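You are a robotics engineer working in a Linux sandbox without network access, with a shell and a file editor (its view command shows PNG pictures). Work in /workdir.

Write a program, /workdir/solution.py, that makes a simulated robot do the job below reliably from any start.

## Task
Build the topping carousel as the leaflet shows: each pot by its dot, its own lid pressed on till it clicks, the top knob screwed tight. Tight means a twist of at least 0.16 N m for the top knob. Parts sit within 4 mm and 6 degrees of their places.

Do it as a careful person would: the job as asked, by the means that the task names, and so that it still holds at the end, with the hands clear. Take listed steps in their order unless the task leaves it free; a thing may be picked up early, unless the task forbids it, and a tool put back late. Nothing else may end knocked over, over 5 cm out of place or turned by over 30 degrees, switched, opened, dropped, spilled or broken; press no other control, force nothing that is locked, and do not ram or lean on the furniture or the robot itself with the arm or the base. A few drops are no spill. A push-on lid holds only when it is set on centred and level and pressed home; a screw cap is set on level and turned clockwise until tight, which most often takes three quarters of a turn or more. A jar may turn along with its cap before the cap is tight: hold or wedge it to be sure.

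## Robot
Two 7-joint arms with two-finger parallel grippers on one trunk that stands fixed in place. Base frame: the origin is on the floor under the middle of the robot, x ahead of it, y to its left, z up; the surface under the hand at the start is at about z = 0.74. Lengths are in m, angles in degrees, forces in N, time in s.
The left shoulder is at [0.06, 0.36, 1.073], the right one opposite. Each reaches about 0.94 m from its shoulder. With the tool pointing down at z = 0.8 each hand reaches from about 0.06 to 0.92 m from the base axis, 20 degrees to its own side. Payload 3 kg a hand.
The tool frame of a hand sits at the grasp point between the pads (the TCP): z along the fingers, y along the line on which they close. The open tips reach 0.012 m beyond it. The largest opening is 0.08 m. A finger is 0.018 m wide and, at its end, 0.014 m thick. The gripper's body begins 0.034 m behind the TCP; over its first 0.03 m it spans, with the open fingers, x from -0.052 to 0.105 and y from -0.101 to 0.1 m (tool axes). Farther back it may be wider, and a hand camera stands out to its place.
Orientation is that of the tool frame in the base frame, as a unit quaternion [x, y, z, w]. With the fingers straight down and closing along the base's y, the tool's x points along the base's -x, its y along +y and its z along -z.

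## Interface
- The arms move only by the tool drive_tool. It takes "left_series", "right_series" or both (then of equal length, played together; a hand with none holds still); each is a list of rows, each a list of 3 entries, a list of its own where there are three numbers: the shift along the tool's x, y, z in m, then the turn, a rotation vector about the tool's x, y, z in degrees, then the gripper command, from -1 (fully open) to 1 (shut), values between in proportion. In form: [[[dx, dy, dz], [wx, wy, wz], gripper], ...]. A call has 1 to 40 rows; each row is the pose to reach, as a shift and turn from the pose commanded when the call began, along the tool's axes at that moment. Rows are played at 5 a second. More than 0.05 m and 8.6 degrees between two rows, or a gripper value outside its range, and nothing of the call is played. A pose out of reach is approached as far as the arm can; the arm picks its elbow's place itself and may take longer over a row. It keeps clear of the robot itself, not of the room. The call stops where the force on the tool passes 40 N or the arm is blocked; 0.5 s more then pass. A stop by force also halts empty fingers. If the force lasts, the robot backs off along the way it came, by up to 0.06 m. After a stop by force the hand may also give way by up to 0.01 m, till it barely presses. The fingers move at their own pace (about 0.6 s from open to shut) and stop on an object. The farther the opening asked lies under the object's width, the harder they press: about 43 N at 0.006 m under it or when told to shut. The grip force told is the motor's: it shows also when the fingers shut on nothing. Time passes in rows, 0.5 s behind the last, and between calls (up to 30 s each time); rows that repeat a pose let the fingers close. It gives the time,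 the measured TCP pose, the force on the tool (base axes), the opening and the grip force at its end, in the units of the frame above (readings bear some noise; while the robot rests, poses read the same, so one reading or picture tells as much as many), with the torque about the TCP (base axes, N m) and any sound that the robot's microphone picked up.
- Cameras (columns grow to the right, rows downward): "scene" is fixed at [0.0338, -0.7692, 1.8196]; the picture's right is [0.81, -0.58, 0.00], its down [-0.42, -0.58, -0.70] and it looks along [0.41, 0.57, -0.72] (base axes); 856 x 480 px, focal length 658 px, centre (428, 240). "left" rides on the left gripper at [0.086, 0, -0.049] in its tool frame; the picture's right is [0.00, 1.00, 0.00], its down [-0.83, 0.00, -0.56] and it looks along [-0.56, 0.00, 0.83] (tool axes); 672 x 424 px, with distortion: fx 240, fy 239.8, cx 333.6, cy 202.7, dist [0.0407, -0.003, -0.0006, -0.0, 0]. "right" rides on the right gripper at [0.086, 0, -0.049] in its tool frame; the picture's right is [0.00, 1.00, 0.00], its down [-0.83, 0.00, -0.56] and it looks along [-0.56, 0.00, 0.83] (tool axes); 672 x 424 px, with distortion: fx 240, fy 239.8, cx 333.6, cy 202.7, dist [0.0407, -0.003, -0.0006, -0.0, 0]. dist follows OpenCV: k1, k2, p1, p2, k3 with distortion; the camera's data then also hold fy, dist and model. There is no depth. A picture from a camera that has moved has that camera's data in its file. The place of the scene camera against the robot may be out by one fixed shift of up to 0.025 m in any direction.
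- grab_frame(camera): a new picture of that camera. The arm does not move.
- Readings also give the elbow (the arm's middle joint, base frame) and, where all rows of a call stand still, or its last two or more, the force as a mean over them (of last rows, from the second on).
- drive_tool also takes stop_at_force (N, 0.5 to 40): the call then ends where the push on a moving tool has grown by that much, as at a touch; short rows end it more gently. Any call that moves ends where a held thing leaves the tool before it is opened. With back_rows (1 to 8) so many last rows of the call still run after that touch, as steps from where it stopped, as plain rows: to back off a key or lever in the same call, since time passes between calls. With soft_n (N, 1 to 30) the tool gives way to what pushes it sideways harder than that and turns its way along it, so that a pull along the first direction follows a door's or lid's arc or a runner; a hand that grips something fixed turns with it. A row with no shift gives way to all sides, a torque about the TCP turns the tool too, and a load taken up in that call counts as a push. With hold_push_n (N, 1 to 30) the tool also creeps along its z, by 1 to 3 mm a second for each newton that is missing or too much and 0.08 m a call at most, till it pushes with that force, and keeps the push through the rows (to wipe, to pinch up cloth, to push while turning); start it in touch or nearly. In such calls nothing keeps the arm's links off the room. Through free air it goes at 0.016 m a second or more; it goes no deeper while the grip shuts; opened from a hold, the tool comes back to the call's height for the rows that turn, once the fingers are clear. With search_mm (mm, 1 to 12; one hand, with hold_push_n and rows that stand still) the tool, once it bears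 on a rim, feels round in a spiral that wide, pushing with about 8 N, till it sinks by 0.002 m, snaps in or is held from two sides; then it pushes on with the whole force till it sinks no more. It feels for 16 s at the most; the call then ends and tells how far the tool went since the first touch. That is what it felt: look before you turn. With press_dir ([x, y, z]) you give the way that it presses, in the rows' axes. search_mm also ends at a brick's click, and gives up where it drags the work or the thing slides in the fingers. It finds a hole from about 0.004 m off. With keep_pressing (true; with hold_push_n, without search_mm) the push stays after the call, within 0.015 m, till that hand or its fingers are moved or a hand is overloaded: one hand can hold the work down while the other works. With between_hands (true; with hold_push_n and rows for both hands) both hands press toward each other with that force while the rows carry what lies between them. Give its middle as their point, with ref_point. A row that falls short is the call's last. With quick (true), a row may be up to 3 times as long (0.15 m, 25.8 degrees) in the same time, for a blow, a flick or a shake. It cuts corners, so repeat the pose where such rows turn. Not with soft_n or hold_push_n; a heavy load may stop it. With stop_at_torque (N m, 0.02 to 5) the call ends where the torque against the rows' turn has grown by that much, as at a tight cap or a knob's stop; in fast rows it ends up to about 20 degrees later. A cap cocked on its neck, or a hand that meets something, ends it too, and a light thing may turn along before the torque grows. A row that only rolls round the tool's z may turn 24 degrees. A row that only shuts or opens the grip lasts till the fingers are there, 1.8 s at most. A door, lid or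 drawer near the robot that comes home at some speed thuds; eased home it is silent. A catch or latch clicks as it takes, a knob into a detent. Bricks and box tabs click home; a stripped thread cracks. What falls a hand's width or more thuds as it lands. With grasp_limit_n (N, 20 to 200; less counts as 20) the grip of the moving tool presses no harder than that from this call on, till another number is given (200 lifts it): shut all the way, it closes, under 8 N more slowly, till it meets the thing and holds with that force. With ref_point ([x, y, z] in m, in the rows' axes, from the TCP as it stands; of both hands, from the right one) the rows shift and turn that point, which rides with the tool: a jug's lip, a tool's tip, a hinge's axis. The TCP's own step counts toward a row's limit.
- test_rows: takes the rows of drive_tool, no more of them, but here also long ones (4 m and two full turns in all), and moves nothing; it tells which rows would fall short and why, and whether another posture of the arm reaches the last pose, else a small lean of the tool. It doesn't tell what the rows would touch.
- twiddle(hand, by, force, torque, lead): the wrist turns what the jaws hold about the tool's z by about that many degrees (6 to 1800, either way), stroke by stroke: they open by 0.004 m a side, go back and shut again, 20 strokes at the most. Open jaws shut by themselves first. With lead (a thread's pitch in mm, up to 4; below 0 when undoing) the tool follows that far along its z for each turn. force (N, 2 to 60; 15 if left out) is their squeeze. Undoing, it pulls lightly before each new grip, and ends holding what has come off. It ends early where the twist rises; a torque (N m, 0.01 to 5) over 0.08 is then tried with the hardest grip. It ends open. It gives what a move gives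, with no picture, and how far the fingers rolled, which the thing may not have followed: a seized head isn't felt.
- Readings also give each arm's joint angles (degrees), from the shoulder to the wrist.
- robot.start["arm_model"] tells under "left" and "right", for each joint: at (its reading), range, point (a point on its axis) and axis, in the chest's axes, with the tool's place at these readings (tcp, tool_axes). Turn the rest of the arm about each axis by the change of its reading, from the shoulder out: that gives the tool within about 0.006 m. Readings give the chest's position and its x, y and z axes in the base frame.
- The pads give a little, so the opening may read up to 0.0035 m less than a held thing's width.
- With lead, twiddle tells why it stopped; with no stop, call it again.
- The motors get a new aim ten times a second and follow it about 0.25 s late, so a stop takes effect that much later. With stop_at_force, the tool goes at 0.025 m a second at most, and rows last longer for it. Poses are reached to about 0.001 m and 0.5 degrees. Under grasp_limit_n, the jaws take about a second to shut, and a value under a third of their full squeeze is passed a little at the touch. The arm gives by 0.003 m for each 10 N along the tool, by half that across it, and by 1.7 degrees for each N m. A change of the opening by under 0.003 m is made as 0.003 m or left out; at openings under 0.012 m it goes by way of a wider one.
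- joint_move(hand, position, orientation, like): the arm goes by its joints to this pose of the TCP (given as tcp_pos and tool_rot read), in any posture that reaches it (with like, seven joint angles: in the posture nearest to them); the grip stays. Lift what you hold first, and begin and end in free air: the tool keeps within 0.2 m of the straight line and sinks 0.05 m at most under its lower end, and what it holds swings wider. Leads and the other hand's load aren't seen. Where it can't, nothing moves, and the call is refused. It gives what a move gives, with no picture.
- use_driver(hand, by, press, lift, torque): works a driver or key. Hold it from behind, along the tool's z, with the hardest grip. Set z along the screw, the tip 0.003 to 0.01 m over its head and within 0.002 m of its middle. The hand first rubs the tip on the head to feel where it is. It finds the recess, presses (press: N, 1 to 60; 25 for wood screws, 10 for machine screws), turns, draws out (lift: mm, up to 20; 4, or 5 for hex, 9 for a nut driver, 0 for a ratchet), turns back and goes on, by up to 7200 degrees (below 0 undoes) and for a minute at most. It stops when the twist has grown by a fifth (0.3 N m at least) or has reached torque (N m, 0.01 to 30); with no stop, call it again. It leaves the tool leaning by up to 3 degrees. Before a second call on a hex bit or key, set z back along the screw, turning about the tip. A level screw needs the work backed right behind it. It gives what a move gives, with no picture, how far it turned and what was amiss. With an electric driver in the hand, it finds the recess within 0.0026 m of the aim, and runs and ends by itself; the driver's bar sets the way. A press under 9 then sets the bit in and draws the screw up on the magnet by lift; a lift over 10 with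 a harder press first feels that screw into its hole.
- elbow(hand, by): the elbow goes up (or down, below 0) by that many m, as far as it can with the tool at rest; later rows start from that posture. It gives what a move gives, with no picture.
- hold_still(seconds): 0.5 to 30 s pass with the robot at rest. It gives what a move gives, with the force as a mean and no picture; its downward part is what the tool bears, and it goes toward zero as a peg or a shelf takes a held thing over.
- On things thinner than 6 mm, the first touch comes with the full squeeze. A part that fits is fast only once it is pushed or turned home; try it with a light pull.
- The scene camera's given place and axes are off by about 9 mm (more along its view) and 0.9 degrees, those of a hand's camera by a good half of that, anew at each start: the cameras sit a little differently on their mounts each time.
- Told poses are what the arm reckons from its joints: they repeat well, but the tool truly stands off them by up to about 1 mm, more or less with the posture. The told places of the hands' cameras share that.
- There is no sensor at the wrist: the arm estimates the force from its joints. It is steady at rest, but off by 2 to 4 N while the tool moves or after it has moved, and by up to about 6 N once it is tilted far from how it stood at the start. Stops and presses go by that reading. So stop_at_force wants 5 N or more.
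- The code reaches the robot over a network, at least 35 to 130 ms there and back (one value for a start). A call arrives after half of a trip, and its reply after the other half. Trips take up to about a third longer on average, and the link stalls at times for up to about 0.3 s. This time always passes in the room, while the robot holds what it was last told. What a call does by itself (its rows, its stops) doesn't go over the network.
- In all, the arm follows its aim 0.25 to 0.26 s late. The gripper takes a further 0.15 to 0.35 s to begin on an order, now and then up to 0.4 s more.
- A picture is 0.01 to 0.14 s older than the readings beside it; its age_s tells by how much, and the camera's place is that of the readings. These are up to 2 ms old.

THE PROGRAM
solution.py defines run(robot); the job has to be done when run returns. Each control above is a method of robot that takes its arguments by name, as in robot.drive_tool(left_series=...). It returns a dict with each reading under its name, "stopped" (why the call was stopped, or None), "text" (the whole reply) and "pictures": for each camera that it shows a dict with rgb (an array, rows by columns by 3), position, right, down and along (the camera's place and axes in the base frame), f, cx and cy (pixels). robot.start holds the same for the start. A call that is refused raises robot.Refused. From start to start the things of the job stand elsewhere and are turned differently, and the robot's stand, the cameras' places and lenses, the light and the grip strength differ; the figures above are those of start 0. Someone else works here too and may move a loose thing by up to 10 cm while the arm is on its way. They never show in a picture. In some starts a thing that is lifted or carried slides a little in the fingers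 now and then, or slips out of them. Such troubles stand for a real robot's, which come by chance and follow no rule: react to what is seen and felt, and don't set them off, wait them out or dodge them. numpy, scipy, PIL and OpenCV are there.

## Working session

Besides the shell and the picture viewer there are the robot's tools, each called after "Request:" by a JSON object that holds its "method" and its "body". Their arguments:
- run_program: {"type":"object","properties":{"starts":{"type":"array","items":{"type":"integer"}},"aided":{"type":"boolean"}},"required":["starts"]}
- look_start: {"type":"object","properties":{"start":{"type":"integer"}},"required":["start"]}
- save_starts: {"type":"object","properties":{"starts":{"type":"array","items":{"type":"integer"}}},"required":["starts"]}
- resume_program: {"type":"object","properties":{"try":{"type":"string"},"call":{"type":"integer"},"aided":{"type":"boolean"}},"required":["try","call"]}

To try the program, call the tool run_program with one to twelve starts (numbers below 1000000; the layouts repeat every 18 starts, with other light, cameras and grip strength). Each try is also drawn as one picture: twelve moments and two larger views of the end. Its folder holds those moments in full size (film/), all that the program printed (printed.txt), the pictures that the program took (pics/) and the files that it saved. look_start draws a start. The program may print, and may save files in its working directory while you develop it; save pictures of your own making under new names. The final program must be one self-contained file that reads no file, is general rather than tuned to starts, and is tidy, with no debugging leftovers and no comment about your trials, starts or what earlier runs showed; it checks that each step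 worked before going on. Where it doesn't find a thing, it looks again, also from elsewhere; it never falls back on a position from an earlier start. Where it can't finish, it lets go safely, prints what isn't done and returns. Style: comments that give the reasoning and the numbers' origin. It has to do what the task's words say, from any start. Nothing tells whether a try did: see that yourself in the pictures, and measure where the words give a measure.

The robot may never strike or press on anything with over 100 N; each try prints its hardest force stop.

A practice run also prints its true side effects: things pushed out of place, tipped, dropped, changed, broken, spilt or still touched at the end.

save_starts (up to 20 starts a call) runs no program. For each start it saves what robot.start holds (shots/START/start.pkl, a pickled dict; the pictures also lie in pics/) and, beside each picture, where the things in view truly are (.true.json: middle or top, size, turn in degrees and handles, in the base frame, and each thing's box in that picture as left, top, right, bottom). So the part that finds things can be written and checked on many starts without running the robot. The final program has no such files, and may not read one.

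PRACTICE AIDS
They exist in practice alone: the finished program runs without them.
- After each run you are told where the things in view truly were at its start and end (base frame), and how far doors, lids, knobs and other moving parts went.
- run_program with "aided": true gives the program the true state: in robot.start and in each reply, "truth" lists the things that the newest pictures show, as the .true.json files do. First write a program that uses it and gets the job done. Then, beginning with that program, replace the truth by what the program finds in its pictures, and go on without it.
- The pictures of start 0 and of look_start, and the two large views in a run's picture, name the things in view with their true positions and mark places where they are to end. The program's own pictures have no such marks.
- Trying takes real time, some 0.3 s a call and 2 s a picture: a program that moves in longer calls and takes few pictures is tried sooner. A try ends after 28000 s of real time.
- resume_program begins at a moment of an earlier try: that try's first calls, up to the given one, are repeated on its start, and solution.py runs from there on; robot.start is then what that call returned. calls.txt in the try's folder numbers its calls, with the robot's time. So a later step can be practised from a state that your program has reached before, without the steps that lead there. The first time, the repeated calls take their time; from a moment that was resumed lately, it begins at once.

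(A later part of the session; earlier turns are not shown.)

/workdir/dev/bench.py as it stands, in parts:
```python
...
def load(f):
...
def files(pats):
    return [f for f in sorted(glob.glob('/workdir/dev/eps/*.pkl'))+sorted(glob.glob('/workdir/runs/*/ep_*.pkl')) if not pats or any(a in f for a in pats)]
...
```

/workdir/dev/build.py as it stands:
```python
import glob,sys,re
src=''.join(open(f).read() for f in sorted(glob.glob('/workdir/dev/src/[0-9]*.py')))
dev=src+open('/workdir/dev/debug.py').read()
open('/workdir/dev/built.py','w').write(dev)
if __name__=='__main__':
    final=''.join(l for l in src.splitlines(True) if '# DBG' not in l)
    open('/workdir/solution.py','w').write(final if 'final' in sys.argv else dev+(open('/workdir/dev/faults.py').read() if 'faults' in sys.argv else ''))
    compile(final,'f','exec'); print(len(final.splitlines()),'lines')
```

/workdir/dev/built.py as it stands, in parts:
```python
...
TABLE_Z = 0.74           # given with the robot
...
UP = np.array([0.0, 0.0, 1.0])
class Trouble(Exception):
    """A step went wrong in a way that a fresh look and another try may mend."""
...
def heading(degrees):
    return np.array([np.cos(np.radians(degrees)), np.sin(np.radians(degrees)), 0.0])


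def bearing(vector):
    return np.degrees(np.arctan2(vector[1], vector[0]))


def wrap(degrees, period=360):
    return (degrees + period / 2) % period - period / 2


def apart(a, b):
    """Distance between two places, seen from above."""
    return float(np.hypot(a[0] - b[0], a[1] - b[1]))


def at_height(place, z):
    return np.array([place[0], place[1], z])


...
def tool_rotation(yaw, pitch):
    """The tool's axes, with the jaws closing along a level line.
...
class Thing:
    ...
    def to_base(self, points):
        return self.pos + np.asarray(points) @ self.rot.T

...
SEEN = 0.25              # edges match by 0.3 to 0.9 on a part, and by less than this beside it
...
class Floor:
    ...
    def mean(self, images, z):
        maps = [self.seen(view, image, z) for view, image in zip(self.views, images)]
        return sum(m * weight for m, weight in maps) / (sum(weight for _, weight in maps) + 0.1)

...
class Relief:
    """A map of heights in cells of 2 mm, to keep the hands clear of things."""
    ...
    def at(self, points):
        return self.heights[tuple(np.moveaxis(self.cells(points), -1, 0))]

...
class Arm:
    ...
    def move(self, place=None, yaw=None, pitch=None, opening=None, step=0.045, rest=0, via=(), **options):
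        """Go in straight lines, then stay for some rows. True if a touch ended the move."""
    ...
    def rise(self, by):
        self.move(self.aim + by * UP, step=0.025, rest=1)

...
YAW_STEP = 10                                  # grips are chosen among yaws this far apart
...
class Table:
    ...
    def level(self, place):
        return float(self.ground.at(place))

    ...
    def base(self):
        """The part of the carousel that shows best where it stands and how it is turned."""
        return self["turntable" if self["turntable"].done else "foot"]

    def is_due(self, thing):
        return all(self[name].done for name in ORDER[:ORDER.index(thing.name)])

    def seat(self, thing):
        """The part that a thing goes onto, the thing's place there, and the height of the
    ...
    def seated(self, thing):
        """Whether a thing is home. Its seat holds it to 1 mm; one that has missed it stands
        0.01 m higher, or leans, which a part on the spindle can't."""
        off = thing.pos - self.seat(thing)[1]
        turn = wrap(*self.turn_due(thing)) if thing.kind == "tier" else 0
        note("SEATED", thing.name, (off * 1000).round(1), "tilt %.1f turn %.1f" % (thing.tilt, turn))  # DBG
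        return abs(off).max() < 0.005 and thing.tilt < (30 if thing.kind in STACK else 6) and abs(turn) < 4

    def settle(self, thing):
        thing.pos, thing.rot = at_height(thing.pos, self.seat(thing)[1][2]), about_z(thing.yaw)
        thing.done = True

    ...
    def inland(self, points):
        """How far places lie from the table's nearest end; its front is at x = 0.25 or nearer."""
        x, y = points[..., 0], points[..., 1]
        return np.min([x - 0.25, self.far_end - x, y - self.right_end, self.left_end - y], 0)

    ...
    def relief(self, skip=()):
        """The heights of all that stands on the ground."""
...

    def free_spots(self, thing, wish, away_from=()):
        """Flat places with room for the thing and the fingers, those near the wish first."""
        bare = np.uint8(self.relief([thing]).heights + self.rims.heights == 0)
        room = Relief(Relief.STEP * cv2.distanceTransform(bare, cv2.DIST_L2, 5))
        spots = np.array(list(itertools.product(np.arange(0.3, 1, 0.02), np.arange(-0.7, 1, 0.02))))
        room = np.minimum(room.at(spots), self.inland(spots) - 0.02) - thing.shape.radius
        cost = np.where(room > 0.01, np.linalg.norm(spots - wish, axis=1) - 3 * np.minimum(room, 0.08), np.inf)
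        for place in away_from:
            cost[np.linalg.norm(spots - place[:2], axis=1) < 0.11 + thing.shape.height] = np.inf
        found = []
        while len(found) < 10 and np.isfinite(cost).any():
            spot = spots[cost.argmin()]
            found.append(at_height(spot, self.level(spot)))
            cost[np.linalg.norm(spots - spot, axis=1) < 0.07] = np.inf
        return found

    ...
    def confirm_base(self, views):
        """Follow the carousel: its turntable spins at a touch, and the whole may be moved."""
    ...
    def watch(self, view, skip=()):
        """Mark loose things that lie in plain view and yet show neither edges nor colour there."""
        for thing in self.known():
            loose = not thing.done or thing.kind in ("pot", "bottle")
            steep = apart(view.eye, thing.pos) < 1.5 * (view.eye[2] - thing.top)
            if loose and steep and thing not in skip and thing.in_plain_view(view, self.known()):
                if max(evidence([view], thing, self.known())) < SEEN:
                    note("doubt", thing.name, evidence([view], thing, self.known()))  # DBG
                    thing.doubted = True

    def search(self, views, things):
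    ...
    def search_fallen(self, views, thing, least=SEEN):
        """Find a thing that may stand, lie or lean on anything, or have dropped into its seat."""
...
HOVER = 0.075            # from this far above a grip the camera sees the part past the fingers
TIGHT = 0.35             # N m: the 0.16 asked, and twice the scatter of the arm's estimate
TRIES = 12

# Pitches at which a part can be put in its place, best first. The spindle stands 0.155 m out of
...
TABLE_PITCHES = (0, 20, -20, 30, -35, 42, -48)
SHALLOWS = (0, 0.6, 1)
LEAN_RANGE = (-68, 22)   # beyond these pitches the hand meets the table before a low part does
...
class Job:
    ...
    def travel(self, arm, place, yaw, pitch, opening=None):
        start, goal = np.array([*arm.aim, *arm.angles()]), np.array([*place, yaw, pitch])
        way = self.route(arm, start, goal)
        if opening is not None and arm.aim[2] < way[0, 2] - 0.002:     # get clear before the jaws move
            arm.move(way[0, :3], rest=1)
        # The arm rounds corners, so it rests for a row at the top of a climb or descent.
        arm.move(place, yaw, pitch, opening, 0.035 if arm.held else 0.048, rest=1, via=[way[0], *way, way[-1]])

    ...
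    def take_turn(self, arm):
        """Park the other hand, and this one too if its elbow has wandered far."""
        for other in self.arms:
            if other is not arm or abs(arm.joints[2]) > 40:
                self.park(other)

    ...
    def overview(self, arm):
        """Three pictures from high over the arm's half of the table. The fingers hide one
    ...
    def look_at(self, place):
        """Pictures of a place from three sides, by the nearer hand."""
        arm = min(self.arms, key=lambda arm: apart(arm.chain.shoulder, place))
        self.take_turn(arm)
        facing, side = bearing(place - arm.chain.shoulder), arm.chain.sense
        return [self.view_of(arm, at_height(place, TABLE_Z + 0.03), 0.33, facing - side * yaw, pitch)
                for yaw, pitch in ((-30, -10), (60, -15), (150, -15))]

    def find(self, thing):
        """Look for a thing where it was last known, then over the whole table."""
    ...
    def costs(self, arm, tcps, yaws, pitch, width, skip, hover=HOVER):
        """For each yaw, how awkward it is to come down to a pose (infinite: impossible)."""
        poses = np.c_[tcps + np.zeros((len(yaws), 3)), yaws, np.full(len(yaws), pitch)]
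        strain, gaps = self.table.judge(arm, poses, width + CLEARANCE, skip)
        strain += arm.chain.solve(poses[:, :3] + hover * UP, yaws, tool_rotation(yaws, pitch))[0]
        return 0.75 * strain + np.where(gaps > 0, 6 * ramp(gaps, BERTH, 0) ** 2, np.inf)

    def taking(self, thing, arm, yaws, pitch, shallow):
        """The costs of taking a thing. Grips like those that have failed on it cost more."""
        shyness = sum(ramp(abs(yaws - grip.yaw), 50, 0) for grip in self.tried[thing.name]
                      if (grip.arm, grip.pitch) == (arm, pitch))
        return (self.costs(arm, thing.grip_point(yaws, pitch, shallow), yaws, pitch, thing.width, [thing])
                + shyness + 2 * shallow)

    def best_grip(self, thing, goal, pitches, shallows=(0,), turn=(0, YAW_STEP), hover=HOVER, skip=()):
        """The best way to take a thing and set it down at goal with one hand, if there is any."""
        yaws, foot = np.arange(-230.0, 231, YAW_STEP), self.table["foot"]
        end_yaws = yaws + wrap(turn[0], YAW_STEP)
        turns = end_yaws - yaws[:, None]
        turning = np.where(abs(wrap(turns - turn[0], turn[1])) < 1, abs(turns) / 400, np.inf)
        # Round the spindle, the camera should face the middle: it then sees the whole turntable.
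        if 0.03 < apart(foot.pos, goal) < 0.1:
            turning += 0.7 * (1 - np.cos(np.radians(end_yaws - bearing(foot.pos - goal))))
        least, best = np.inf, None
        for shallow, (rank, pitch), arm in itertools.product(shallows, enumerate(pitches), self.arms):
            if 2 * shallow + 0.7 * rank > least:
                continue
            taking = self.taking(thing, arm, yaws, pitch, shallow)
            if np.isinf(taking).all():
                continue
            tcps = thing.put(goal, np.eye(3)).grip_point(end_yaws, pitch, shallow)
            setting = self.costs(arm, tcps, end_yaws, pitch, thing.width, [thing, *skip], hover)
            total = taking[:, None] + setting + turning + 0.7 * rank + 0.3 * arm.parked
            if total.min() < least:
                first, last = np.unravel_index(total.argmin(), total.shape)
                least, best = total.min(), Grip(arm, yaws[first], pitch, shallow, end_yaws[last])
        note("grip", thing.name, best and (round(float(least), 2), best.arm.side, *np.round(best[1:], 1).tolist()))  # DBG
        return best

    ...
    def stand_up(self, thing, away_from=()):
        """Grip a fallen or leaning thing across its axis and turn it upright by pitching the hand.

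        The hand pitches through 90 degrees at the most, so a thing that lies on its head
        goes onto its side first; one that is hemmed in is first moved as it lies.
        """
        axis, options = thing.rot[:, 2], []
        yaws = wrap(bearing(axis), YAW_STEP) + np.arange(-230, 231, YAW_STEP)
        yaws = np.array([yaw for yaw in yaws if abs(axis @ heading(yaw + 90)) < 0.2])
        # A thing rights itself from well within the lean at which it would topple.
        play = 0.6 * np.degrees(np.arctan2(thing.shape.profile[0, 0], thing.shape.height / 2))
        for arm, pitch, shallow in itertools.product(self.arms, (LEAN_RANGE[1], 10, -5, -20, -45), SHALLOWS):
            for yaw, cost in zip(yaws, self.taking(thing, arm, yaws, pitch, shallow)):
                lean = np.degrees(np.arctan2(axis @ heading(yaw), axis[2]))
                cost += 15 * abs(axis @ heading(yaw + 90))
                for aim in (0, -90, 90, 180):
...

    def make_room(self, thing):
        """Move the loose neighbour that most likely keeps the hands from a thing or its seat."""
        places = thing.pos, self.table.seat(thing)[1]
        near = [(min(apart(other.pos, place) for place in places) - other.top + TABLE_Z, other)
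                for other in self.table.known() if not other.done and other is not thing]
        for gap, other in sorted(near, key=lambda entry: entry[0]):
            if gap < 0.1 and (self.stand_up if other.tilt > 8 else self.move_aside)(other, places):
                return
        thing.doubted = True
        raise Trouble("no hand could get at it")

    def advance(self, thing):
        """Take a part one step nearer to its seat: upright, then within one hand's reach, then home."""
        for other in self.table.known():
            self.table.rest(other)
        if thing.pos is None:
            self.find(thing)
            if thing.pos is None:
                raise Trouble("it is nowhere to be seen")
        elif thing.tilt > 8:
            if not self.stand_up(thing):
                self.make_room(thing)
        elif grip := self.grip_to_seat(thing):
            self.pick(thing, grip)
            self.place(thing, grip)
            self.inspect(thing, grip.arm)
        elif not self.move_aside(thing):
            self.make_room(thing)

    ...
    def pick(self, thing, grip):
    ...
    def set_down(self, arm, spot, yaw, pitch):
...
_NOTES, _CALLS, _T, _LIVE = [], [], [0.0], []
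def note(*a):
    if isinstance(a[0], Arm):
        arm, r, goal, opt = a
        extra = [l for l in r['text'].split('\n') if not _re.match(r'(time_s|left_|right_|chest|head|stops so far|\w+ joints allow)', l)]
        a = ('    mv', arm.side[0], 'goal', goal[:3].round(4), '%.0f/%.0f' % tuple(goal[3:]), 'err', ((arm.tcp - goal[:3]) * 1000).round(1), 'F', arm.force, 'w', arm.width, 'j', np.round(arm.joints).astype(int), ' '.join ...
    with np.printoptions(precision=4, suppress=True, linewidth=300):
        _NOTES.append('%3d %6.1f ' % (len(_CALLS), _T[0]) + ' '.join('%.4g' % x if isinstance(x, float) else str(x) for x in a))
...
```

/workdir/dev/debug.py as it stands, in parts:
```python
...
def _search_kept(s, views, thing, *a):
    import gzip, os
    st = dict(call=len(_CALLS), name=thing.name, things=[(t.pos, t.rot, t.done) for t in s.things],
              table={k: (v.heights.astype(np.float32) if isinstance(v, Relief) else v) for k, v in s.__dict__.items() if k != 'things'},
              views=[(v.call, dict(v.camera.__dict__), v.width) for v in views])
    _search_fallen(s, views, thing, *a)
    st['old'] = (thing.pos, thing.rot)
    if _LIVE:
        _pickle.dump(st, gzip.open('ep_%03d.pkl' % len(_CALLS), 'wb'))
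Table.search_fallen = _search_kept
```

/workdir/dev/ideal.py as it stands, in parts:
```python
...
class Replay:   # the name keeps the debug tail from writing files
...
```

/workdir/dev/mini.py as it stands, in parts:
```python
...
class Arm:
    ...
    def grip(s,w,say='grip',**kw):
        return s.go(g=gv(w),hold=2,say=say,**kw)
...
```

View /workdir/dev/m.png

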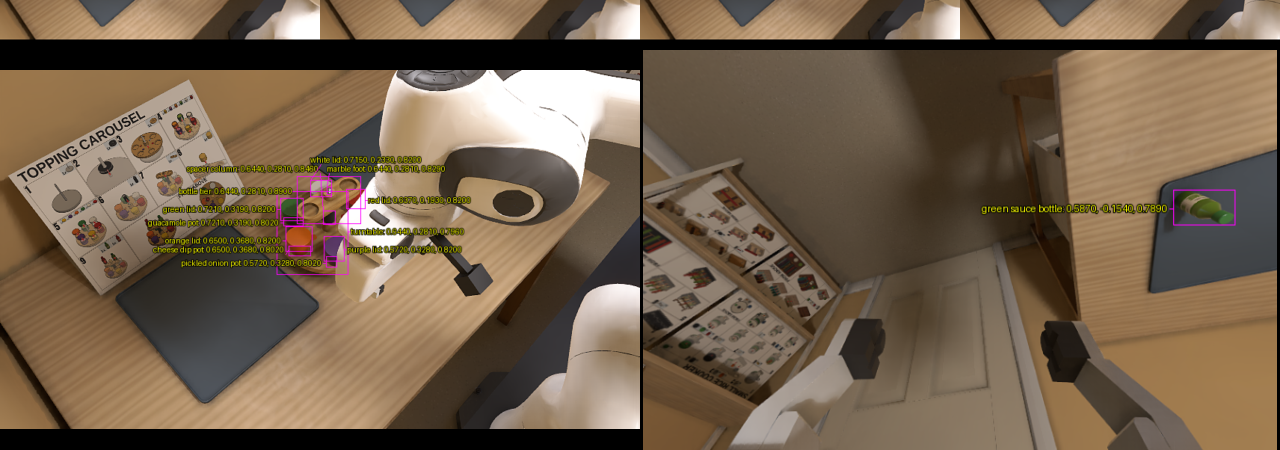

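```bash
cd /workdir/dev; cat > /tmp/e5.py <<'EOF'
import sys; sys.path.insert(0,'/workdir/dev'); from sub import sub
sub(6, """        thing.done, place = False, (table.base() if thing.pos is None else thing).pos
        # Look-alikes match by up to 0.45, so a weaker match counts only if the table has no better.
        for least in (0.45, 0.3):
            if thing.pos is None:
                table.search_fallen([view for arm in self.arms for view in self.overview(arm)], thing)
            place = place if thing.pos is None else thing.pos
            views = self.look_at(place)
            if apart(place, table.base().pos) < 0.2 and thing.kind != "turntable":
                table.confirm_base(views)
            table.search_fallen(views, thing, least)
            if thing.pos is not None:
                for view in views:
                    table.watch(view, [thing])
                # A part that has dropped into its seat can stay, unless it has to click or be screwed.
                if table.is_due(thing) and table.seated(thing) and (was_done or thing.kind not in ("lid", "knob")):
                    table.settle(thing)
                break
        thing.doubted = False
""", """        thing.done, best = False, (0, None, thing.rot)
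        for afar in (thing.pos is None, True):
            if afar:
                table.search_fallen([view for arm in self.arms for view in self.overview(arm)], thing)
            place = (table.base() if thing.pos is None else thing).pos
            views = self.look_at(place)
            if apart(place, table.base().pos) < 0.2 and thing.kind != "turntable":
                table.confirm_base(views)
            merit = table.search_fallen(views, thing)
            for view in views:
                table.watch(view, [thing])
            if merit > best[0]:
                best = merit, thing.pos, thing.rot
            if merit > SURE:                   # a weaker match counts only if the table has no better
                break
        _, thing.pos, thing.rot = best
        thing.doubted = False
        # A part that has dropped into its seat can stay, unless it has to click or be screwed.
        if thing.pos is not None and table.is_due(thing) and table.seated(thing):
            if was_done or thing.kind not in ("lid", "knob"):
                table.settle(thing)
""")
sub(5, "def merit(self, views, trial, others, surface, least):", "def merit(self, views, trial, others, surface):")
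sub(5, '''        """By how much a pose explains the pictures better than chance would; 0 if its edges
        match by less than least, or if nothing bears it."""
''', '''        """By how much a pose explains the pictures better than chance would; 0 if nothing bears it."""
''')
sub(5, "(edges > least and borne", "(edges > SEEN + 0.05 and borne")
sub(5, '''    def search_fallen(self, views, thing, least=SEEN):
        """Find a thing that may stand, lie or lean on anything, or have dropped into its seat."""''',
'''    def search_fallen(self, views, thing):
        """Find a thing that may stand, lie or lean on anything, or have dropped into its seat,
        and return the merit of the pose found."""''')
sub(5, "thing, others, support, least)", "thing, others, support)")
sub(5, "trial, others, support, least)", "trial, others, support)")
sub(5, "best > 0.11:      # look-alikes stay under 0.08", "best > SURE:")
sub(5, """            thing.pos = None
            return
""", """            thing.pos = None
            return 0
""")
sub(5, """(thing.tilt, best))  # DBG
""", """(thing.tilt, best))  # DBG
        return best
""")
sub(5, """BERTH = 0.014 """, """SURE = 0.11                                    # look-alikes of a part reach a merit of 0.09
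BERTH = 0.014 """)
sub(6, "(LEAN_RANGE[1], 10, -5, -20, -45)", "(LEAN_RANGE[1], 10, -5, -20, -32, -45)")
EOF
python3 /tmp/e5.py
sed -i 's/^    _search_fallen(s, views, thing, \*a)/    res = _search_fallen(s, views, thing, *a)/; s/^Table.search_fallen = _search_kept/    return res\nTable.search_fallen = _search_kept/' debug.py; tail -8 debug.py
cat > g4.py <<'EOF'
from bench import *
import bench
for pat in sys.argv[1:]:
    f=files([pat])[0]; st,tb,views,tr=load(f); th=tb[st['name']]; th.pos,th.rot=st['old']
    R=Replay(os.path.dirname(f)); job=Job(R); job.table=tb
    yaws=np.arange(-230.,231,10)
    print(pat,th.pos,th.rot[:,2],tb['foot'].pos)
    for arm in job.arms:
        for pitch in (42,30,22,10,-5,-20,-32,-45):
            for sh in (0,1):
                c=job.taking(th,arm,yaws,pitch,sh); ok=np.isfinite(c)
                if ok.any(): print('  ',arm.side,pitch,sh,dict(zip(yaws[ok].astype(int).tolist(),c[ok].round(0).astype(int).tolist())))
EOF
python3 g4.py 032_start47/ep_283 032_start48/ep_368
```

```text
              table={k: (v.heights.astype(np.float32) if isinstance(v, Relief) else v) for k, v in s.__dict__.items() if k != 'things'},
              views=[(v.call, dict(v.camera.__dict__), v.width) for v in views])
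    res = _search_fallen(s, views, thing, *a)
    st['old'] = (thing.pos, thing.rot)
    if _LIVE:
        _pickle.dump(st, gzip.open('ep_%03d.pkl' % len(_CALLS), 'wb'))
    return res
Table.search_fallen = _search_kept
032_start47/ep_283 [0.7161 0.0593 0.7407] [ 0. -0.  1.] [0.6608 0.1784 0.74  ]
032_start48/ep_368 [0.7313 0.2765 0.76  ] [ 0.8707  0.4902 -0.0399] [0.5856 0.178  0.74  ]
   left -45 1 {120: 6}
```

```bash
cd /workdir/dev; cat > /tmp/e6.py <<'EOF'
import sys; sys.path.insert(0,'/workdir/dev'); from sub import sub
sub(5, '''    def free_spots(self, thing, wish, away_from=()):
        """Flat places with room for the thing and the fingers, those near the wish first."""
        bare = np.uint8(self.relief([thing]).heights + self.rims.heights == 0)
        room = Relief(Relief.STEP * cv2.distanceTransform(bare, cv2.DIST_L2, 5))
        spots = np.array(list(itertools.product(np.arange(0.3, 1, 0.02), np.arange(-0.7, 1, 0.02))))
        room = np.minimum(room.at(spots), self.inland(spots) - 0.02) - thing.shape.radius
''', '''    def room(self, thing, places):
        """How far places lie from all other things, the trays' rims and the table's ends."""
        bare = np.uint8(self.relief([thing]).heights + self.rims.heights == 0)
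        distances = Relief(Relief.STEP * cv2.distanceTransform(bare, cv2.DIST_L2, 5))
        return np.minimum(distances.at(places), self.inland(places) - 0.02)

    def overhung(self, thing):
        """Whether a thing lies partly under another, so that it can't be lifted straight up."""
        skin = thing.to_base(thing.shape.skin)
        return (self.relief([thing]).at(skin) > thing.top + 0.005).mean() > 0.1

    def free_spots(self, thing, wish, away_from=()):
        """Flat places with room for the thing and the fingers, those near the wish first."""
        spots = np.array(list(itertools.product(np.arange(0.3, 1, 0.02), np.arange(-0.7, 1, 0.02))))
        room = self.room(thing, spots) - thing.shape.radius
''')
sub(6, '''    def make_room(self, thing):
        """Move the loose neighbour that most likely keeps the hands from a thing or its seat."""
''', '''    def drag_out(self, thing):
        """Press the shut fingers on a low thing that is hemmed in, and draw it into the open."""
        if thing.top > TABLE_Z + 0.065:        # it would topple, or it lies on the turntable
            return False
        middle = at_height(thing.to_base(thing.shape.height / 2 * UP), thing.top - 0.004)
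        ways = np.array([heading(azimuth) for azimuth in range(0, 360, 15)])
        room = sum(self.table.room(thing, middle + length * ways) for length in (0.02, 0.04, DRAG))
        for way, pitch, arm in itertools.product(ways[np.argsort(-room)[:8]], TABLE_PITCHES[:5], self.arms):
            # The fingertips, 0.012 m beyond the TCP, come down on the side that leads.
            tcps = middle + 0.01 * way + 0.009 * abs(np.sin(np.radians(pitch))) * UP
            tcps = tcps - 0.012 * tool_rotation(YAWS, pitch)[..., 2]
            cost = sum(self.costs(arm, tcps + length * way, YAWS, pitch, 0, [thing]) for length in (0, DRAG))
            if cost.min() < 12:
                tcp, thing.doubted = tcps[cost.argmin()], True
                note("drag", thing.name, arm.side, way, YAWS[cost.argmin()], pitch, cost.min())  # DBG
                self.take_turn(arm)
                self.travel(arm, tcp + 0.02 * UP, YAWS[cost.argmin()], pitch, 0)
                arm.move(tcp, step=0.0015, stop_at_force=6)
                arm.move(arm.aim + DRAG * way, step=0.005, stop_at_force=15)
                arm.rise(HOVER)
                return True
        return False

    def make_room(self, thing):
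        """Move the loose neighbour that most likely keeps the hands from a thing or its seat,
        or else the thing itself."""
''')
sub(6, """        thing.doubted = True
        raise Trouble("no hand could get at it")""", """        if not self.drag_out(thing):
            thing.doubted = True
            raise Trouble("no hand could get at it")""")
sub(6, """        elif thing.tilt > 8:
            if not self.stand_up(thing):""", """        elif self.table.overhung(thing) and self.drag_out(thing):
            return
        elif thing.tilt > 8:
            if not self.stand_up(thing):""")
sub(6, """TRIES = 12
""", """DRAG = 0.06              # so far a hemmed-in thing is drawn at a time, about its own width
TRIES = 12
YAWS = np.arange(-230.0, 231, YAW_STEP)        # all that the last joint allows
""")
sub(6, """        yaws, foot = np.arange(-230.0, 231, YAW_STEP), self.table["foot"]
""", """        yaws, foot = YAWS, self.table["foot"]
""")
sub(6, "wrap(bearing(axis), YAW_STEP) + np.arange(-230, 231, YAW_STEP)", "wrap(bearing(axis), YAW_STEP) + YAWS")
EOF
python3 /tmp/e6.py
cat > g5.py <<'EOF'
from bench import *
for pat in sys.argv[1:]:
    f=files([pat])[0]; st,tb,views,tr=load(f); th=tb[st['name']]; th.pos,th.rot=st['old']
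    R=Replay(os.path.dirname(f)); job=Job(R); job.table=tb; built._NOTES.clear()
    def stop(arm): raise End
    job.take_turn=stop; t0=time.time()
    try: print(pat,tb.overhung(th),job.drag_out(th))
    except End: print(pat,tb.overhung(th),built._NOTES,time.time()-t0)
EOF
python3 g5.py 032_start47/ep_283 032_start48/ep_368 030_start37/ep_155 032_start47/ep_151; python3 build.py faults
```

```text
032_start47/ep_283 True ['  0    0.0 drag white lid right [-0. -1.  0.] 110 20 1.96'] 3.996121406555176
032_start48/ep_368 False ['  0    0.0 drag red bottle left [-0.2588 -0.9659  0.    ] 0 -20 0.4591'] 0.4535512924194336
030_start37/ep_155 False ['  0    0.0 drag red pot left [-1.  0.  0.] 70 0 2.009'] 0.13885807991027832
032_start47/ep_151 False ['  0    0.0 drag red pot left [-0. -1.  0.] -190 0 0'] 0.16905999183654785
1943 lines
```

```bash
cd /workdir/dev; cat > /tmp/e7.py <<'EOF'
import sys; sys.path.insert(0,'/workdir/dev'); from sub import sub
sub(6, '''        room = sum(self.table.room(thing, middle + length * ways) for length in (0.02, 0.04, DRAG))
        for way, pitch, arm in itertools.product(ways[np.argsort(-room)[:8]], TABLE_PITCHES[:5], self.arms):
''', '''        room = self.table.room(thing, middle + np.linspace(0.02, DRAG, 5)[:, None, None] * ways)
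        best_ways = ways[np.argsort(-room.min(0) - 0.2 * room[-1])[:8]]
        for way, pitch, arm in itertools.product(best_ways, TABLE_PITCHES[:5], self.arms):
''')
EOF
python3 /tmp/e7.py; python3 g5.py 032_start47/ep_283 032_start48/ep_368 030_start37/ep_155; python3 build.py faults
```

```text
032_start47/ep_283 True ['  0    0.0 drag white lid right [-0. -1.  0.] 110 20 1.96'] 5.575416326522827
032_start48/ep_368 False ['  0    0.0 drag red bottle left [-0. -1.  0.] 0 -20 1.854'] 0.6199569702148438
030_start37/ep_155 False ['  0    0.0 drag red pot left [-1.  0.  0.] 70 0 2.009'] 0.1420907974243164
1944 lines
```

```bash
cd /workdir/dev; cat > /tmp/e8.py <<'EOF'
import sys; sys.path.insert(0,'/workdir/dev'); from sub import sub
sub(6, '''        for way, pitch, arm in itertools.product(best_ways, TABLE_PITCHES[:5], self.arms):
            # The fingertips, 0.012 m beyond the TCP, come down on the side that leads.
            tcps = middle + 0.01 * way + 0.009 * abs(np.sin(np.radians(pitch))) * UP
            tcps = tcps - 0.012 * tool_rotation(YAWS, pitch)[..., 2]
''', '''        # The fingertips, 0.012 m beyond the TCP, come down on the side away from the carousel.
        tips = middle + 0.7 * thing.shape.core[0][0] * heading(bearing(middle - self.table["foot"].pos))
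        for way, pitch, arm in itertools.product(best_ways, TABLE_PITCHES[:5], self.arms):
            tcps = (tips + 0.009 * abs(np.sin(np.radians(pitch))) * UP
                    - 0.012 * tool_rotation(YAWS, pitch)[..., 2])
''')
EOF
python3 /tmp/e8.py; python3 g5.py 032_start47/ep_283 032_start48/ep_368 030_start37/ep_155; python3 build.py faults
```

```text
032_start47/ep_283 True ['  0    0.0 drag white lid right [1. 0. 0.] -90 -35 3.252'] 1.1701946258544922
032_start48/ep_368 False ['  0    0.0 drag red bottle left [-0. -1.  0.] -20 0 1.959'] 0.12715482711791992
030_start37/ep_155 False ['  0    0.0 drag red pot left [-1.  0.  0.] 60 0 0.8545'] 0.14449572563171387
1945 lines
```

Request:
{"method": "run_program", "body": {"starts": [46,47,48], "aided": true}}

```text
start 46: the program ran to its end; ended at 2733 s after 820 calls; force stops 0; side effects: ca knob on the floor; picture: runs/033_start46/film.png
truly, at the start (base frame, m): marble foot middle [0.644, 0.281, 0.829], turned -107.0 degrees; bearing ring middle [0.715, 0.816, 0.746], turned 51.0 degrees; turntable middle [0.654, 0.547, 0.764], turned -90.0 degrees; salsa pot middle [0.661, 0.009, 0.765], turned -89.0 degrees; sour cream pot middle [0.754, 0.101, 0.765], turned -137.0 degrees; guacamole pot middle [0.35, 0.158, 0.761], turned 105.0 degrees; cheese dip pot middle [0.743, 0.01, 0.765], turned -89.0 degrees; pickled onion pot middle [0.66, 0.091, 0.765], turned -89.0 degrees; sweet corn pot middle [0.579, 0.008, 0.765], turned -89.0 degrees; spacer column middle [0.814, 0.778, 0.77], turned 143.0 degrees; bottle tier middle [0.821, 0.529, 0.759], turned -90.0 degrees; red sauce bottle middle [0.599, 0.087, 0.789], turned -1.0 degrees; green sauce bottle middle [0.587,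 -0.154, 0.789], turned 149.0 degrees; red lid middle [0.551, -0.296, 0.747], turned 118.0 degrees; white lid middle [0.661, -0.073, 0.751], turned -89.0 degrees; green lid middle [0.744, -0.154, 0.751], turned -89.0 degrees
truly, at the end (base frame, m): marble foot middle [0.644, 0.281, 0.829], turned -107.0 degrees; turntable middle [0.644, 0.281, 0.796], turned -96.0 degrees; salsa pot middle [0.634, 0.194, 0.802], turned -94.0 degrees; sour cream pot middle [0.713, 0.23, 0.802], turned -104.0 degrees; guacamole pot middle [0.723, 0.316, 0.802], turned 100.0 degrees; cheese dip pot middle [0.652, 0.367, 0.802], turned -63.0 degrees; pickled onion pot middle [0.574, 0.331, 0.802], turned -99.0 degrees; sweet corn pot middle [0.565, 0.245, 0.802], turned -49.0 degrees; spacer column middle [0.644, 0.281, 0.846], turned 144.0 degrees; bottle tier middle [0.644, 0.281, 0.89], turned -96.0 degrees; red sauce bottle middle [0.441, 0.079, 0.785], turned -1.0 degrees; green sauce bottle middle [0.587, -0.154, 0.789], turned 149.0 degrees; red lid middle [0.634, 0.194, 0.82], turned 178.0 degrees; white lid middle [0.713, 0.23, 0.82], turned -89.0 degrees; green lid middle [0.723, 0.316, 0.82], turned -90.0 degrees; orange lid middle [0.652, 0.367, 0.82], turned -151.0 degrees
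drops ['white pot', 'knob', 'yellow pot']
yellow pot: it slipped out of the fingers
white pot: it slipped out of the fingers
purple lid: it did not go into its seat
knob: it slipped out of the fingers
knob: no hand could get at it
knob: no hand could get at it
knob: no hand could get at it
knob: no hand could get at it
knob: no hand could get at it
knob: no hand could get at it
knob: no hand could get at it
knob: something has been moved
knob: no hand could get at it
knob: no hand could get at it
Not done: knob, green bottle, red bottle

start 47: the program ran to its end; ended at 1325 s after 491 calls; force stops 0; side effects: none; picture: runs/033_start47/film.png
truly, at the start (base frame, m): marble foot middle [0.661, 0.179, 0.829], turned 125.0 degrees; bearing ring middle [0.55, 0.691, 0.746], turned -165.0 degrees; turntable middle [0.606, 0.458, 0.764], turned -90.0 degrees; salsa pot middle [0.603, -0.094, 0.765], turned -90.0 degrees; sour cream pot middle [0.71, -0.021, 0.765], turned 115.0 degrees; guacamole pot middle [0.393, 0.013, 0.761], turned 4.0 degrees; cheese dip pot middle [0.685, -0.094, 0.765], turned -90.0 degrees; pickled onion pot middle [0.603, -0.012, 0.765], turned -90.0 degrees; sweet corn pot middle [0.521, -0.094, 0.765], turned -90.0 degrees; spacer column middle [0.736, 0.721, 0.77], turned 151.0 degrees; bottle tier middle [0.773, 0.44, 0.759], turned -90.0 degrees; red sauce bottle middle [0.772, -0.252, 0.789], turned -176.0 degrees; green sauce bottle middle [0.913, -0.091, 0.785], turned -47.0 degrees; red lid middle [0.51, -0.356, 0.747], turned -81.0 degrees; white lid middle [0.603, -0.176, 0.751], turned -90.0 degrees; green lid middle [0.693, -0.261, 0.751], turned 59.0 degrees
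truly, at the end (base frame, m): turntable middle [0.661, 0.18, 0.796], turned -96.0 degrees; salsa pot middle [0.652, 0.094, 0.802], turned -45.0 degrees; sour cream pot middle [0.73, 0.128, 0.802], turned 107.0 degrees; guacamole pot middle [0.74, 0.214, 0.802], turned 39.0 degrees; cheese dip pot middle [0.67, 0.265, 0.802], turned -69.0 degrees; pickled onion pot middle [0.591, 0.23, 0.802], turned -96.0 degrees; sweet corn pot middle [0.582, 0.145, 0.802], turned -36.0 degrees; spacer column middle [0.661, 0.179, 0.846], turned 153.0 degrees; bottle tier middle [0.661, 0.179, 0.89], turned -99.0 degrees; red sauce bottle middle [0.67, 0.232, 0.925], turned 124.0 degrees; green sauce bottle middle [0.652, 0.125, 0.925], turned 2.0 degrees; red lid middle [0.652, 0.094, 0.82], turned -81.0 degrees; white lid middle [0.73, 0.128, 0.82], turned -135.0 degrees; green lid middle [0.74, 0.214, 0.82], turned 78.0 degrees; orange lid middle [0.67, 0.265, 0.82], turned -41.0 degrees; purple lid middle [0.591, 0.23, 0.82], turned -92.0 degrees
drops ['white lid', 'red pot', 'red bottle']
green pot: something has been moved
red pot: it slipped out of the fingers
white lid: it slipped out of the fingers
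white lid: it lies the other way round
white lid: it lies the other way round
red bottle: it slipped out of the fingers
The carousel is built.

start 48: the program ran to its end; ended at 1130 s after 395 calls; force stops 0; side effects: none; picture: runs/033_start48/film.png
truly, at the start (base frame, m): marble foot middle [0.587, 0.178, 0.829], turned 41.0 degrees; bearing ring middle [0.766, 0.598, 0.75], turned -90.0 degrees; turntable middle [0.606, 0.458, 0.764], turned -90.0 degrees; salsa pot middle [0.603, -0.094, 0.765], turned -90.0 degrees; sour cream pot middle [0.683, -0.003, 0.765], turned 94.0 degrees; guacamole pot middle [0.384, 0.034, 0.761], turned -133.0 degrees; cheese dip pot middle [0.685, -0.094, 0.765], turned -90.0 degrees; pickled onion pot middle [0.603, -0.012, 0.765], turned -90.0 degrees; sweet corn pot middle [0.521, -0.094, 0.765], turned -90.0 degrees; spacer column middle [0.564, 0.678, 0.77], turned -155.0 degrees; bottle tier middle [0.773, 0.44, 0.759], turned -90.0 degrees; red sauce bottle middle [0.75, 0.009, 0.789], turned -167.0 degrees; green sauce bottle middle [0.891, -0.058, 0.785], turned -25.0 degrees; red lid middle [0.437, -0.268, 0.747], turned 44.0 degrees; white lid middle [0.603, -0.176, 0.751], turned -90.0 degrees; green lid middle [0.778, -0.377, 0.747], turned 139.0 degrees
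truly, at the end (base frame, m): turntable middle [0.587, 0.178, 0.796], turned -92.0 degrees; salsa pot middle [0.584, 0.092, 0.802], turned -92.0 degrees; sour cream pot middle [0.66, 0.133, 0.802], turned -159.0 degrees; guacamole pot middle [0.665, 0.219, 0.802], turned -134.0 degrees; cheese dip pot middle [0.59, 0.265, 0.802], turned 139.0 degrees; pickled onion pot middle [0.514, 0.225, 0.802], turned -91.0 degrees; sweet corn pot middle [0.511, 0.138, 0.802], turned -49.0 degrees; spacer column middle [0.586, 0.178, 0.846], turned -155.0 degrees; bottle tier middle [0.587, 0.178, 0.89], turned -93.0 degrees; red sauce bottle middle [0.59, 0.231, 0.925], turned -178.0 degrees; green sauce bottle middle [0.585, 0.123, 0.925], turned 35.0 degrees; red lid middle [0.584, 0.092, 0.82], turned -26.0 degrees; white lid middle [0.66, 0.133, 0.82], turned -91.0 degrees; green lid middle [0.665, 0.219, 0.82], turned -169.0 degrees; orange lid middle [0.59, 0.265, 0.82], turned -37.0 degrees; purple lid middle [0.514, 0.225, 0.82], turned -88.0 degrees
drops ['red bottle', 'red pot', 'yellow pot']
yellow pot: it slipped out of the fingers
red pot: it slipped out of the fingers
red bottle: it slipped out of the fingers
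The carousel is built.
```

```bash
cd /workdir/runs; grep "drag\|fallen\|DROP\|TROUBLE\|stand up" 033_start47/notes.txt 033_start48/notes.txt | cut -c1-170; grep "drag\|fallen\|DROP\|TROUBLE\|stand up\|heard" 033_start46/notes.txt | cut -c1-170 | tail -32
```

```text
033_start47/notes.txt:107  233.1 TROUBLE green pot something has been moved
033_start47/notes.txt:117  257.3 fallen green pot [0.3368 0.0935 0.7417] [0. 0. 1.] tilt 0 m 0.222
033_start47/notes.txt:151  334.9 DROP red pot 5 14
033_start47/notes.txt:153  339.8 TROUBLE red pot it slipped out of the fingers
033_start47/notes.txt:162  361.4 fallen red pot [ 0.627  -0.0213  0.7447] [ 0. -0.  1.] tilt 0 m 0.234
033_start47/notes.txt:264  597.8 DROP white lid 16 21
033_start47/notes.txt:266  604.9 TROUBLE white lid it slipped out of the fingers
033_start47/notes.txt:275  622.6 fallen white lid [0.7106 0.0585 0.7667] [ 0.2662 -0.8978  0.351 ] tilt 69 m 0.184
033_start47/notes.txt:275  622.6 stand up white lid right (np.float64(106.5139756981697), 22, 0, None) -47.45 (array([0.44, 0.14, 0.74]), np.float64(126.5139756981697)) 4
033_start47/notes.txt:279  638.4 TROUBLE white lid it lies the other way round
033_start47/notes.txt:281  641.6 stand up white lid left (np.float64(-74.70957609119922), -20, 0.6, None) -42.18 (array([0.44, 0.14, 0.74]), np.float64(-104.7095760911992
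033_start47/notes.txt:299  686.0 fallen white lid [0.4418 0.1779 0.7405] [ 0. -0.  1.] tilt 0 m 0.344
033_start47/notes.txt:301  695.3 TROUBLE white lid it lies the other way round
033_start47/notes.txt:303  698.9 stand up white lid right (np.float64(28.695766139883133), 22, 0, None) -68 (array([0.42, 0.18, 0.74]), np.float64(128.69576613988312)) 6.
033_start47/notes.txt:322  753.5 fallen white lid [0.4175 0.173  0.7687] [ 0.6358 -0.7718  0.0024] tilt 90 m 0.190
033_start47/notes.txt:322  753.5 stand up white lid right (np.float64(129.48196819068306), 22, 0, None) -67.86 (array([0.44, 0.14, 0.74]), np.float64(129.48196819068306))
033_start47/notes.txt:344  809.7 fallen white lid [0.4391 0.1396 0.7389] [0. 0. 1.] tilt 0 m 0.314
033_start47/notes.txt:462 1248.0 DROP red bottle 24 35
033_start47/notes.txt:464 1256.8 TROUBLE red bottle it slipped out of the fingers
033_start47/notes.txt:475 1280.8 fallen red bottle [0.5773 0.1437 0.8294] [-0.  0.  1.] tilt 0 m 0.228
033_start48/notes.txt: 85  201.8 DROP yellow pot 8 17
033_start48/notes.txt: 87  207.9 TROUBLE yellow pot it slipped out of the fingers
033_start48/notes.txt: 96  223.5 fallen yellow pot [0.4566 0.0774 0.7403] [ 0. -0.  1.] tilt 0 m 0.233
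033_start48/notes.txt:173  405.1 DROP red pot 10 14
033_start48/notes.txt:175  411.0 TROUBLE red pot it slipped out of the fingers
033_start48/notes.txt:184  432.7 fallen red pot [0.5842 0.0909 0.7769] [-0. -0.  1.] tilt 0 m 0.228
033_start48/notes.txt:350  996.1 DROP red bottle 13 22
033_start48/notes.txt:352 1002.5 TROUBLE red bottle it slipped out of the fingers
033_start48/notes.txt:362 1023.6 fallen red bottle [0.6904 0.2392 0.7617] [ 0.7968  0.6016 -0.0565] tilt 93 m 0.213
033_start48/notes.txt:362 1023.6 stand up red bottle left (np.float64(-132.94817910369568), 22, 0.6, None) -68 (array([0.38, 0.26, 0.74]), np.float64(-122.94817910369568)
033_start48/notes.txt:379 1075.0 fallen red bottle [0.3781 0.2661 0.7408] [0. 0. 1.] tilt 0 m 0.245
540 1451.5 fallen knob [0.5638 0.2445 0.8178] [-0.0615 -0.9968  0.0508] tilt 87 m 0.038
557 1515.5 fallen knob [0.6631 0.1933 0.8058] [ 0.9801 -0.1507 -0.1295] tilt 97 m 0.041
566 1567.6 fallen knob [0.5935 0.3254 0.815 ] [ 0.9126 -0.1602 -0.3762] tilt 112 m 0.039
566 1567.6 TROUBLE knob no hand could get at it
577 1617.7 fallen knob [0.5644 0.2445 0.8186] [-0.4808 -0.8763  0.0308] tilt 88 m 0.047
594 1681.5 fallen knob [0.6032 0.3428 0.8042] [ 0.835  -0.5113  0.2032] tilt 78 m 0.042
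603 1732.8 fallen knob [0.5658 0.2438 0.8176] [-0.2052 -0.976   0.0729] tilt 86 m 0.048
603 1732.8 TROUBLE knob no hand could get at it
612 1781.5 fallen knob [0.6435 0.3617 0.7999] [-0.7673  0.6406 -0.0295] tilt 92 m 0.034
629 1844.2 fallen knob [0.6032 0.3393 0.7978] [ 0.8399 -0.4787  0.2558] tilt 75 m 0.038
638 1894.6 fallen knob [0.5662 0.2437 0.8179] [-0.1946 -0.9807  0.0194] tilt 89 m 0.040
638 1894.6 TROUBLE knob no hand could get at it
647 1936.2 fallen knob [0.5607 0.2443 0.8226] [ 0.6456  0.7547 -0.117 ] tilt 97 m 0.008
664 2003.6 fallen knob [0.6632 0.1935 0.8054] [ 0.9824 -0.1615 -0.0935] tilt 95 m 0.038
673 2055.4 fallen knob [0.6352 0.3207 0.7975] [-0.8985  0.1054  0.4261] tilt 65 m 0.048
673 2055.4 TROUBLE knob no hand could get at it
684 2103.2 fallen knob [0.7292 0.2692 0.8276] [-0.6803 -0.1031 -0.7256] tilt 137 m 0.037
701 2166.7 fallen knob [0.6246 0.325  0.8067] [-0.7326  0.6353 -0.2445] tilt 104 m 0.045
710 2218.0 fallen knob [0.6137 0.2523 0.8704] [-0.964   0.1119 -0.2414] tilt 104 m 0.050
710 2218.0 stand up knob left (np.float64(-6.619690545676178), 10, 1, None) -68 (array([0.44, 0.2 , 0.74]), np.float64(123.38030945432382)) 9.944
712 2249.7 TROUBLE knob something has been moved
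721 2265.8 fallen knob [0.6653 0.2815 0.8167] [ 0. -0.  1.] tilt 0 m 0.039
738 2330.1 fallen knob [0.6034 0.3458 0.8131] [ 0.7887 -0.5769  0.2124] tilt 78 m 0.036
747 2381.0 fallen knob [0.5657 0.2436 0.8173] [-0.2074 -0.9739  0.0923] tilt 85 m 0.051
747 2381.0 TROUBLE knob no hand could get at it
756 2428.1 fallen knob [0.6361 0.223  0.8763] [ 0.9592 -0.176   0.2211] tilt 77 m 0.027
773 2496.2 fallen knob [0.612  0.3416 0.7933] [ 0. -0.  1.] tilt 0 m 0.026
782 2547.2 fallen knob [0.5658 0.2439 0.8182] [-0.1615 -0.9831  0.0861] tilt 85 m 0.046
782 2547.2 TROUBLE knob no hand could get at it
791 2590.2 fallen knob [0.5843 0.3263 0.8055] [0.9334 0.0512 0.3552] tilt 69 m 0.026
808 2653.7 fallen knob [0.6236 0.3286 0.8116] [-0.7888  0.5136 -0.3376] tilt 110 m 0.032
817 2704.8 fallen knob [0.5869 0.2497 0.7939] [ 0.9569  0.255  -0.139 ] tilt 98 m 0.049
```

```bash
cd /workdir/dev; cat > /tmp/e9.py <<'EOF'
import sys; sys.path.insert(0,'/workdir/dev'); from sub import sub
sub(5, """SURE = 0.11                                    # look-alikes of a part reach a merit of 0.09
""", """# In close views, look-alikes of a part mostly have a merit under the first of these, rarely 0.09.
LIKELY, SURE = 0.055, 0.11
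""")
sub(6, "thing.done, best = False, (0, None, thing.rot)", "thing.done, best = False, (LIKELY, None, thing.rot)")
sub(6, """        if thing.pos is None:
            self.find(thing)
            if thing.pos is None:
                raise Trouble("it is nowhere to be seen")
        elif self.table.overhung""", """        if self.table.overhung""")
sub(6, """        _, thing.pos, thing.rot = best
        thing.doubted = False
        # A part that has dropped into its seat can stay, unless it has to click or be screwed.
        if thing.pos is not None and table.is_due(thing) and table.seated(thing):
            if was_done or thing.kind not in ("lid", "knob"):
                table.settle(thing)
""", """        _, thing.pos, thing.rot = best
        thing.doubted = False
        if thing.pos is None:
            raise Trouble("it is nowhere to be seen")
        # A part that has dropped into its seat can stay, unless it has to click or be screwed.
        may_stay = was_done or thing.kind not in ("lid", "knob")
        if may_stay and table.is_due(thing) and table.seated(thing):
            table.settle(thing)
""")
sub(6, """            if thing is None or rounds[thing, thing.doubted] == TRIES:
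                return
            rounds[thing, thing.doubted] += 1
            note("=====", thing.name, "find" * thing.doubted)  # DBG
            try:
                self.find(thing) if thing.doubted else self.advance(thing)
""", """            if thing is None:
                return
            step = self.find if thing.doubted or thing.pos is None else self.advance
            # A part that is out of sight gets three searches of the whole table.
            rounds[thing, step] += 1 if thing.pos is not None else TRIES / 3
            if rounds[thing, step] > TRIES:
                return
            note("=====", thing.name, step.__name__)  # DBG
            try:
                step(thing)
""")
sub(6, """        if self.table.overhung(thing) and self.drag_out(thing):
            return
        elif thing.tilt > 8:""", """        if self.table.overhung(thing) and self.drag_out(thing):
            return
        if thing.tilt > 8:""")
EOF
python3 /tmp/e9.py; cp faults.py faults_drop.py; cat > faults_tuck.py <<'EOF'

# ---- development only: tuck some parts under the turntable, and drag fallen ones
_advance = Job.advance
_TUCK = {}
def _advance_tuck(self, thing):
    table = self.table
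    if thing.name in _TUCK:
        r = _TUCK.pop(thing.name); foot = table['foot'].pos
        for az in (180, 200, 160, 220, 140, 0):
            way = heading(az); spot = foot + 0.175 * way
            if table.room(thing, spot) > 0.033 and table.level(spot) < 0.741 and (grip := self.best_grip(thing, spot, TABLE_PITCHES, SHALLOWS)):
                self.pick(thing, grip); self.set_down(grip.arm, spot, grip.end_yaw, grip.pitch)
                arm = grip.arm; yaw = az - 180
                self.travel(arm, at_height(spot + 0.06 * way, 0.80), yaw, 20, 0)
                arm.move(at_height(spot + 0.06 * way, 0.7575), step=0.005, rest=1)
                arm.move(at_height(foot + (r + thing.shape.radius + 0.013) * way, 0.7575), step=0.003, stop_at_force=10)
                arm.move(arm.aim + 0.03 * way, step=0.01); arm.rise(0.1)
                note('TUCKED', thing.name); thing.doubted = True
                return
    _advance(self, thing)
Job.advance = _advance_tuck
_build = Job.build
def _build_tuck(self):
    _TUCK.update({'yellow lid': 0.136, 'orange lid': 0.128, 'white lid': 0.142, 'knob': 0.128})
    _build(self)
Job.build = _build_tuck
EOF
cp faults_tuck.py faults.py; python3 build.py faults
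```

```text
1948 lines
```

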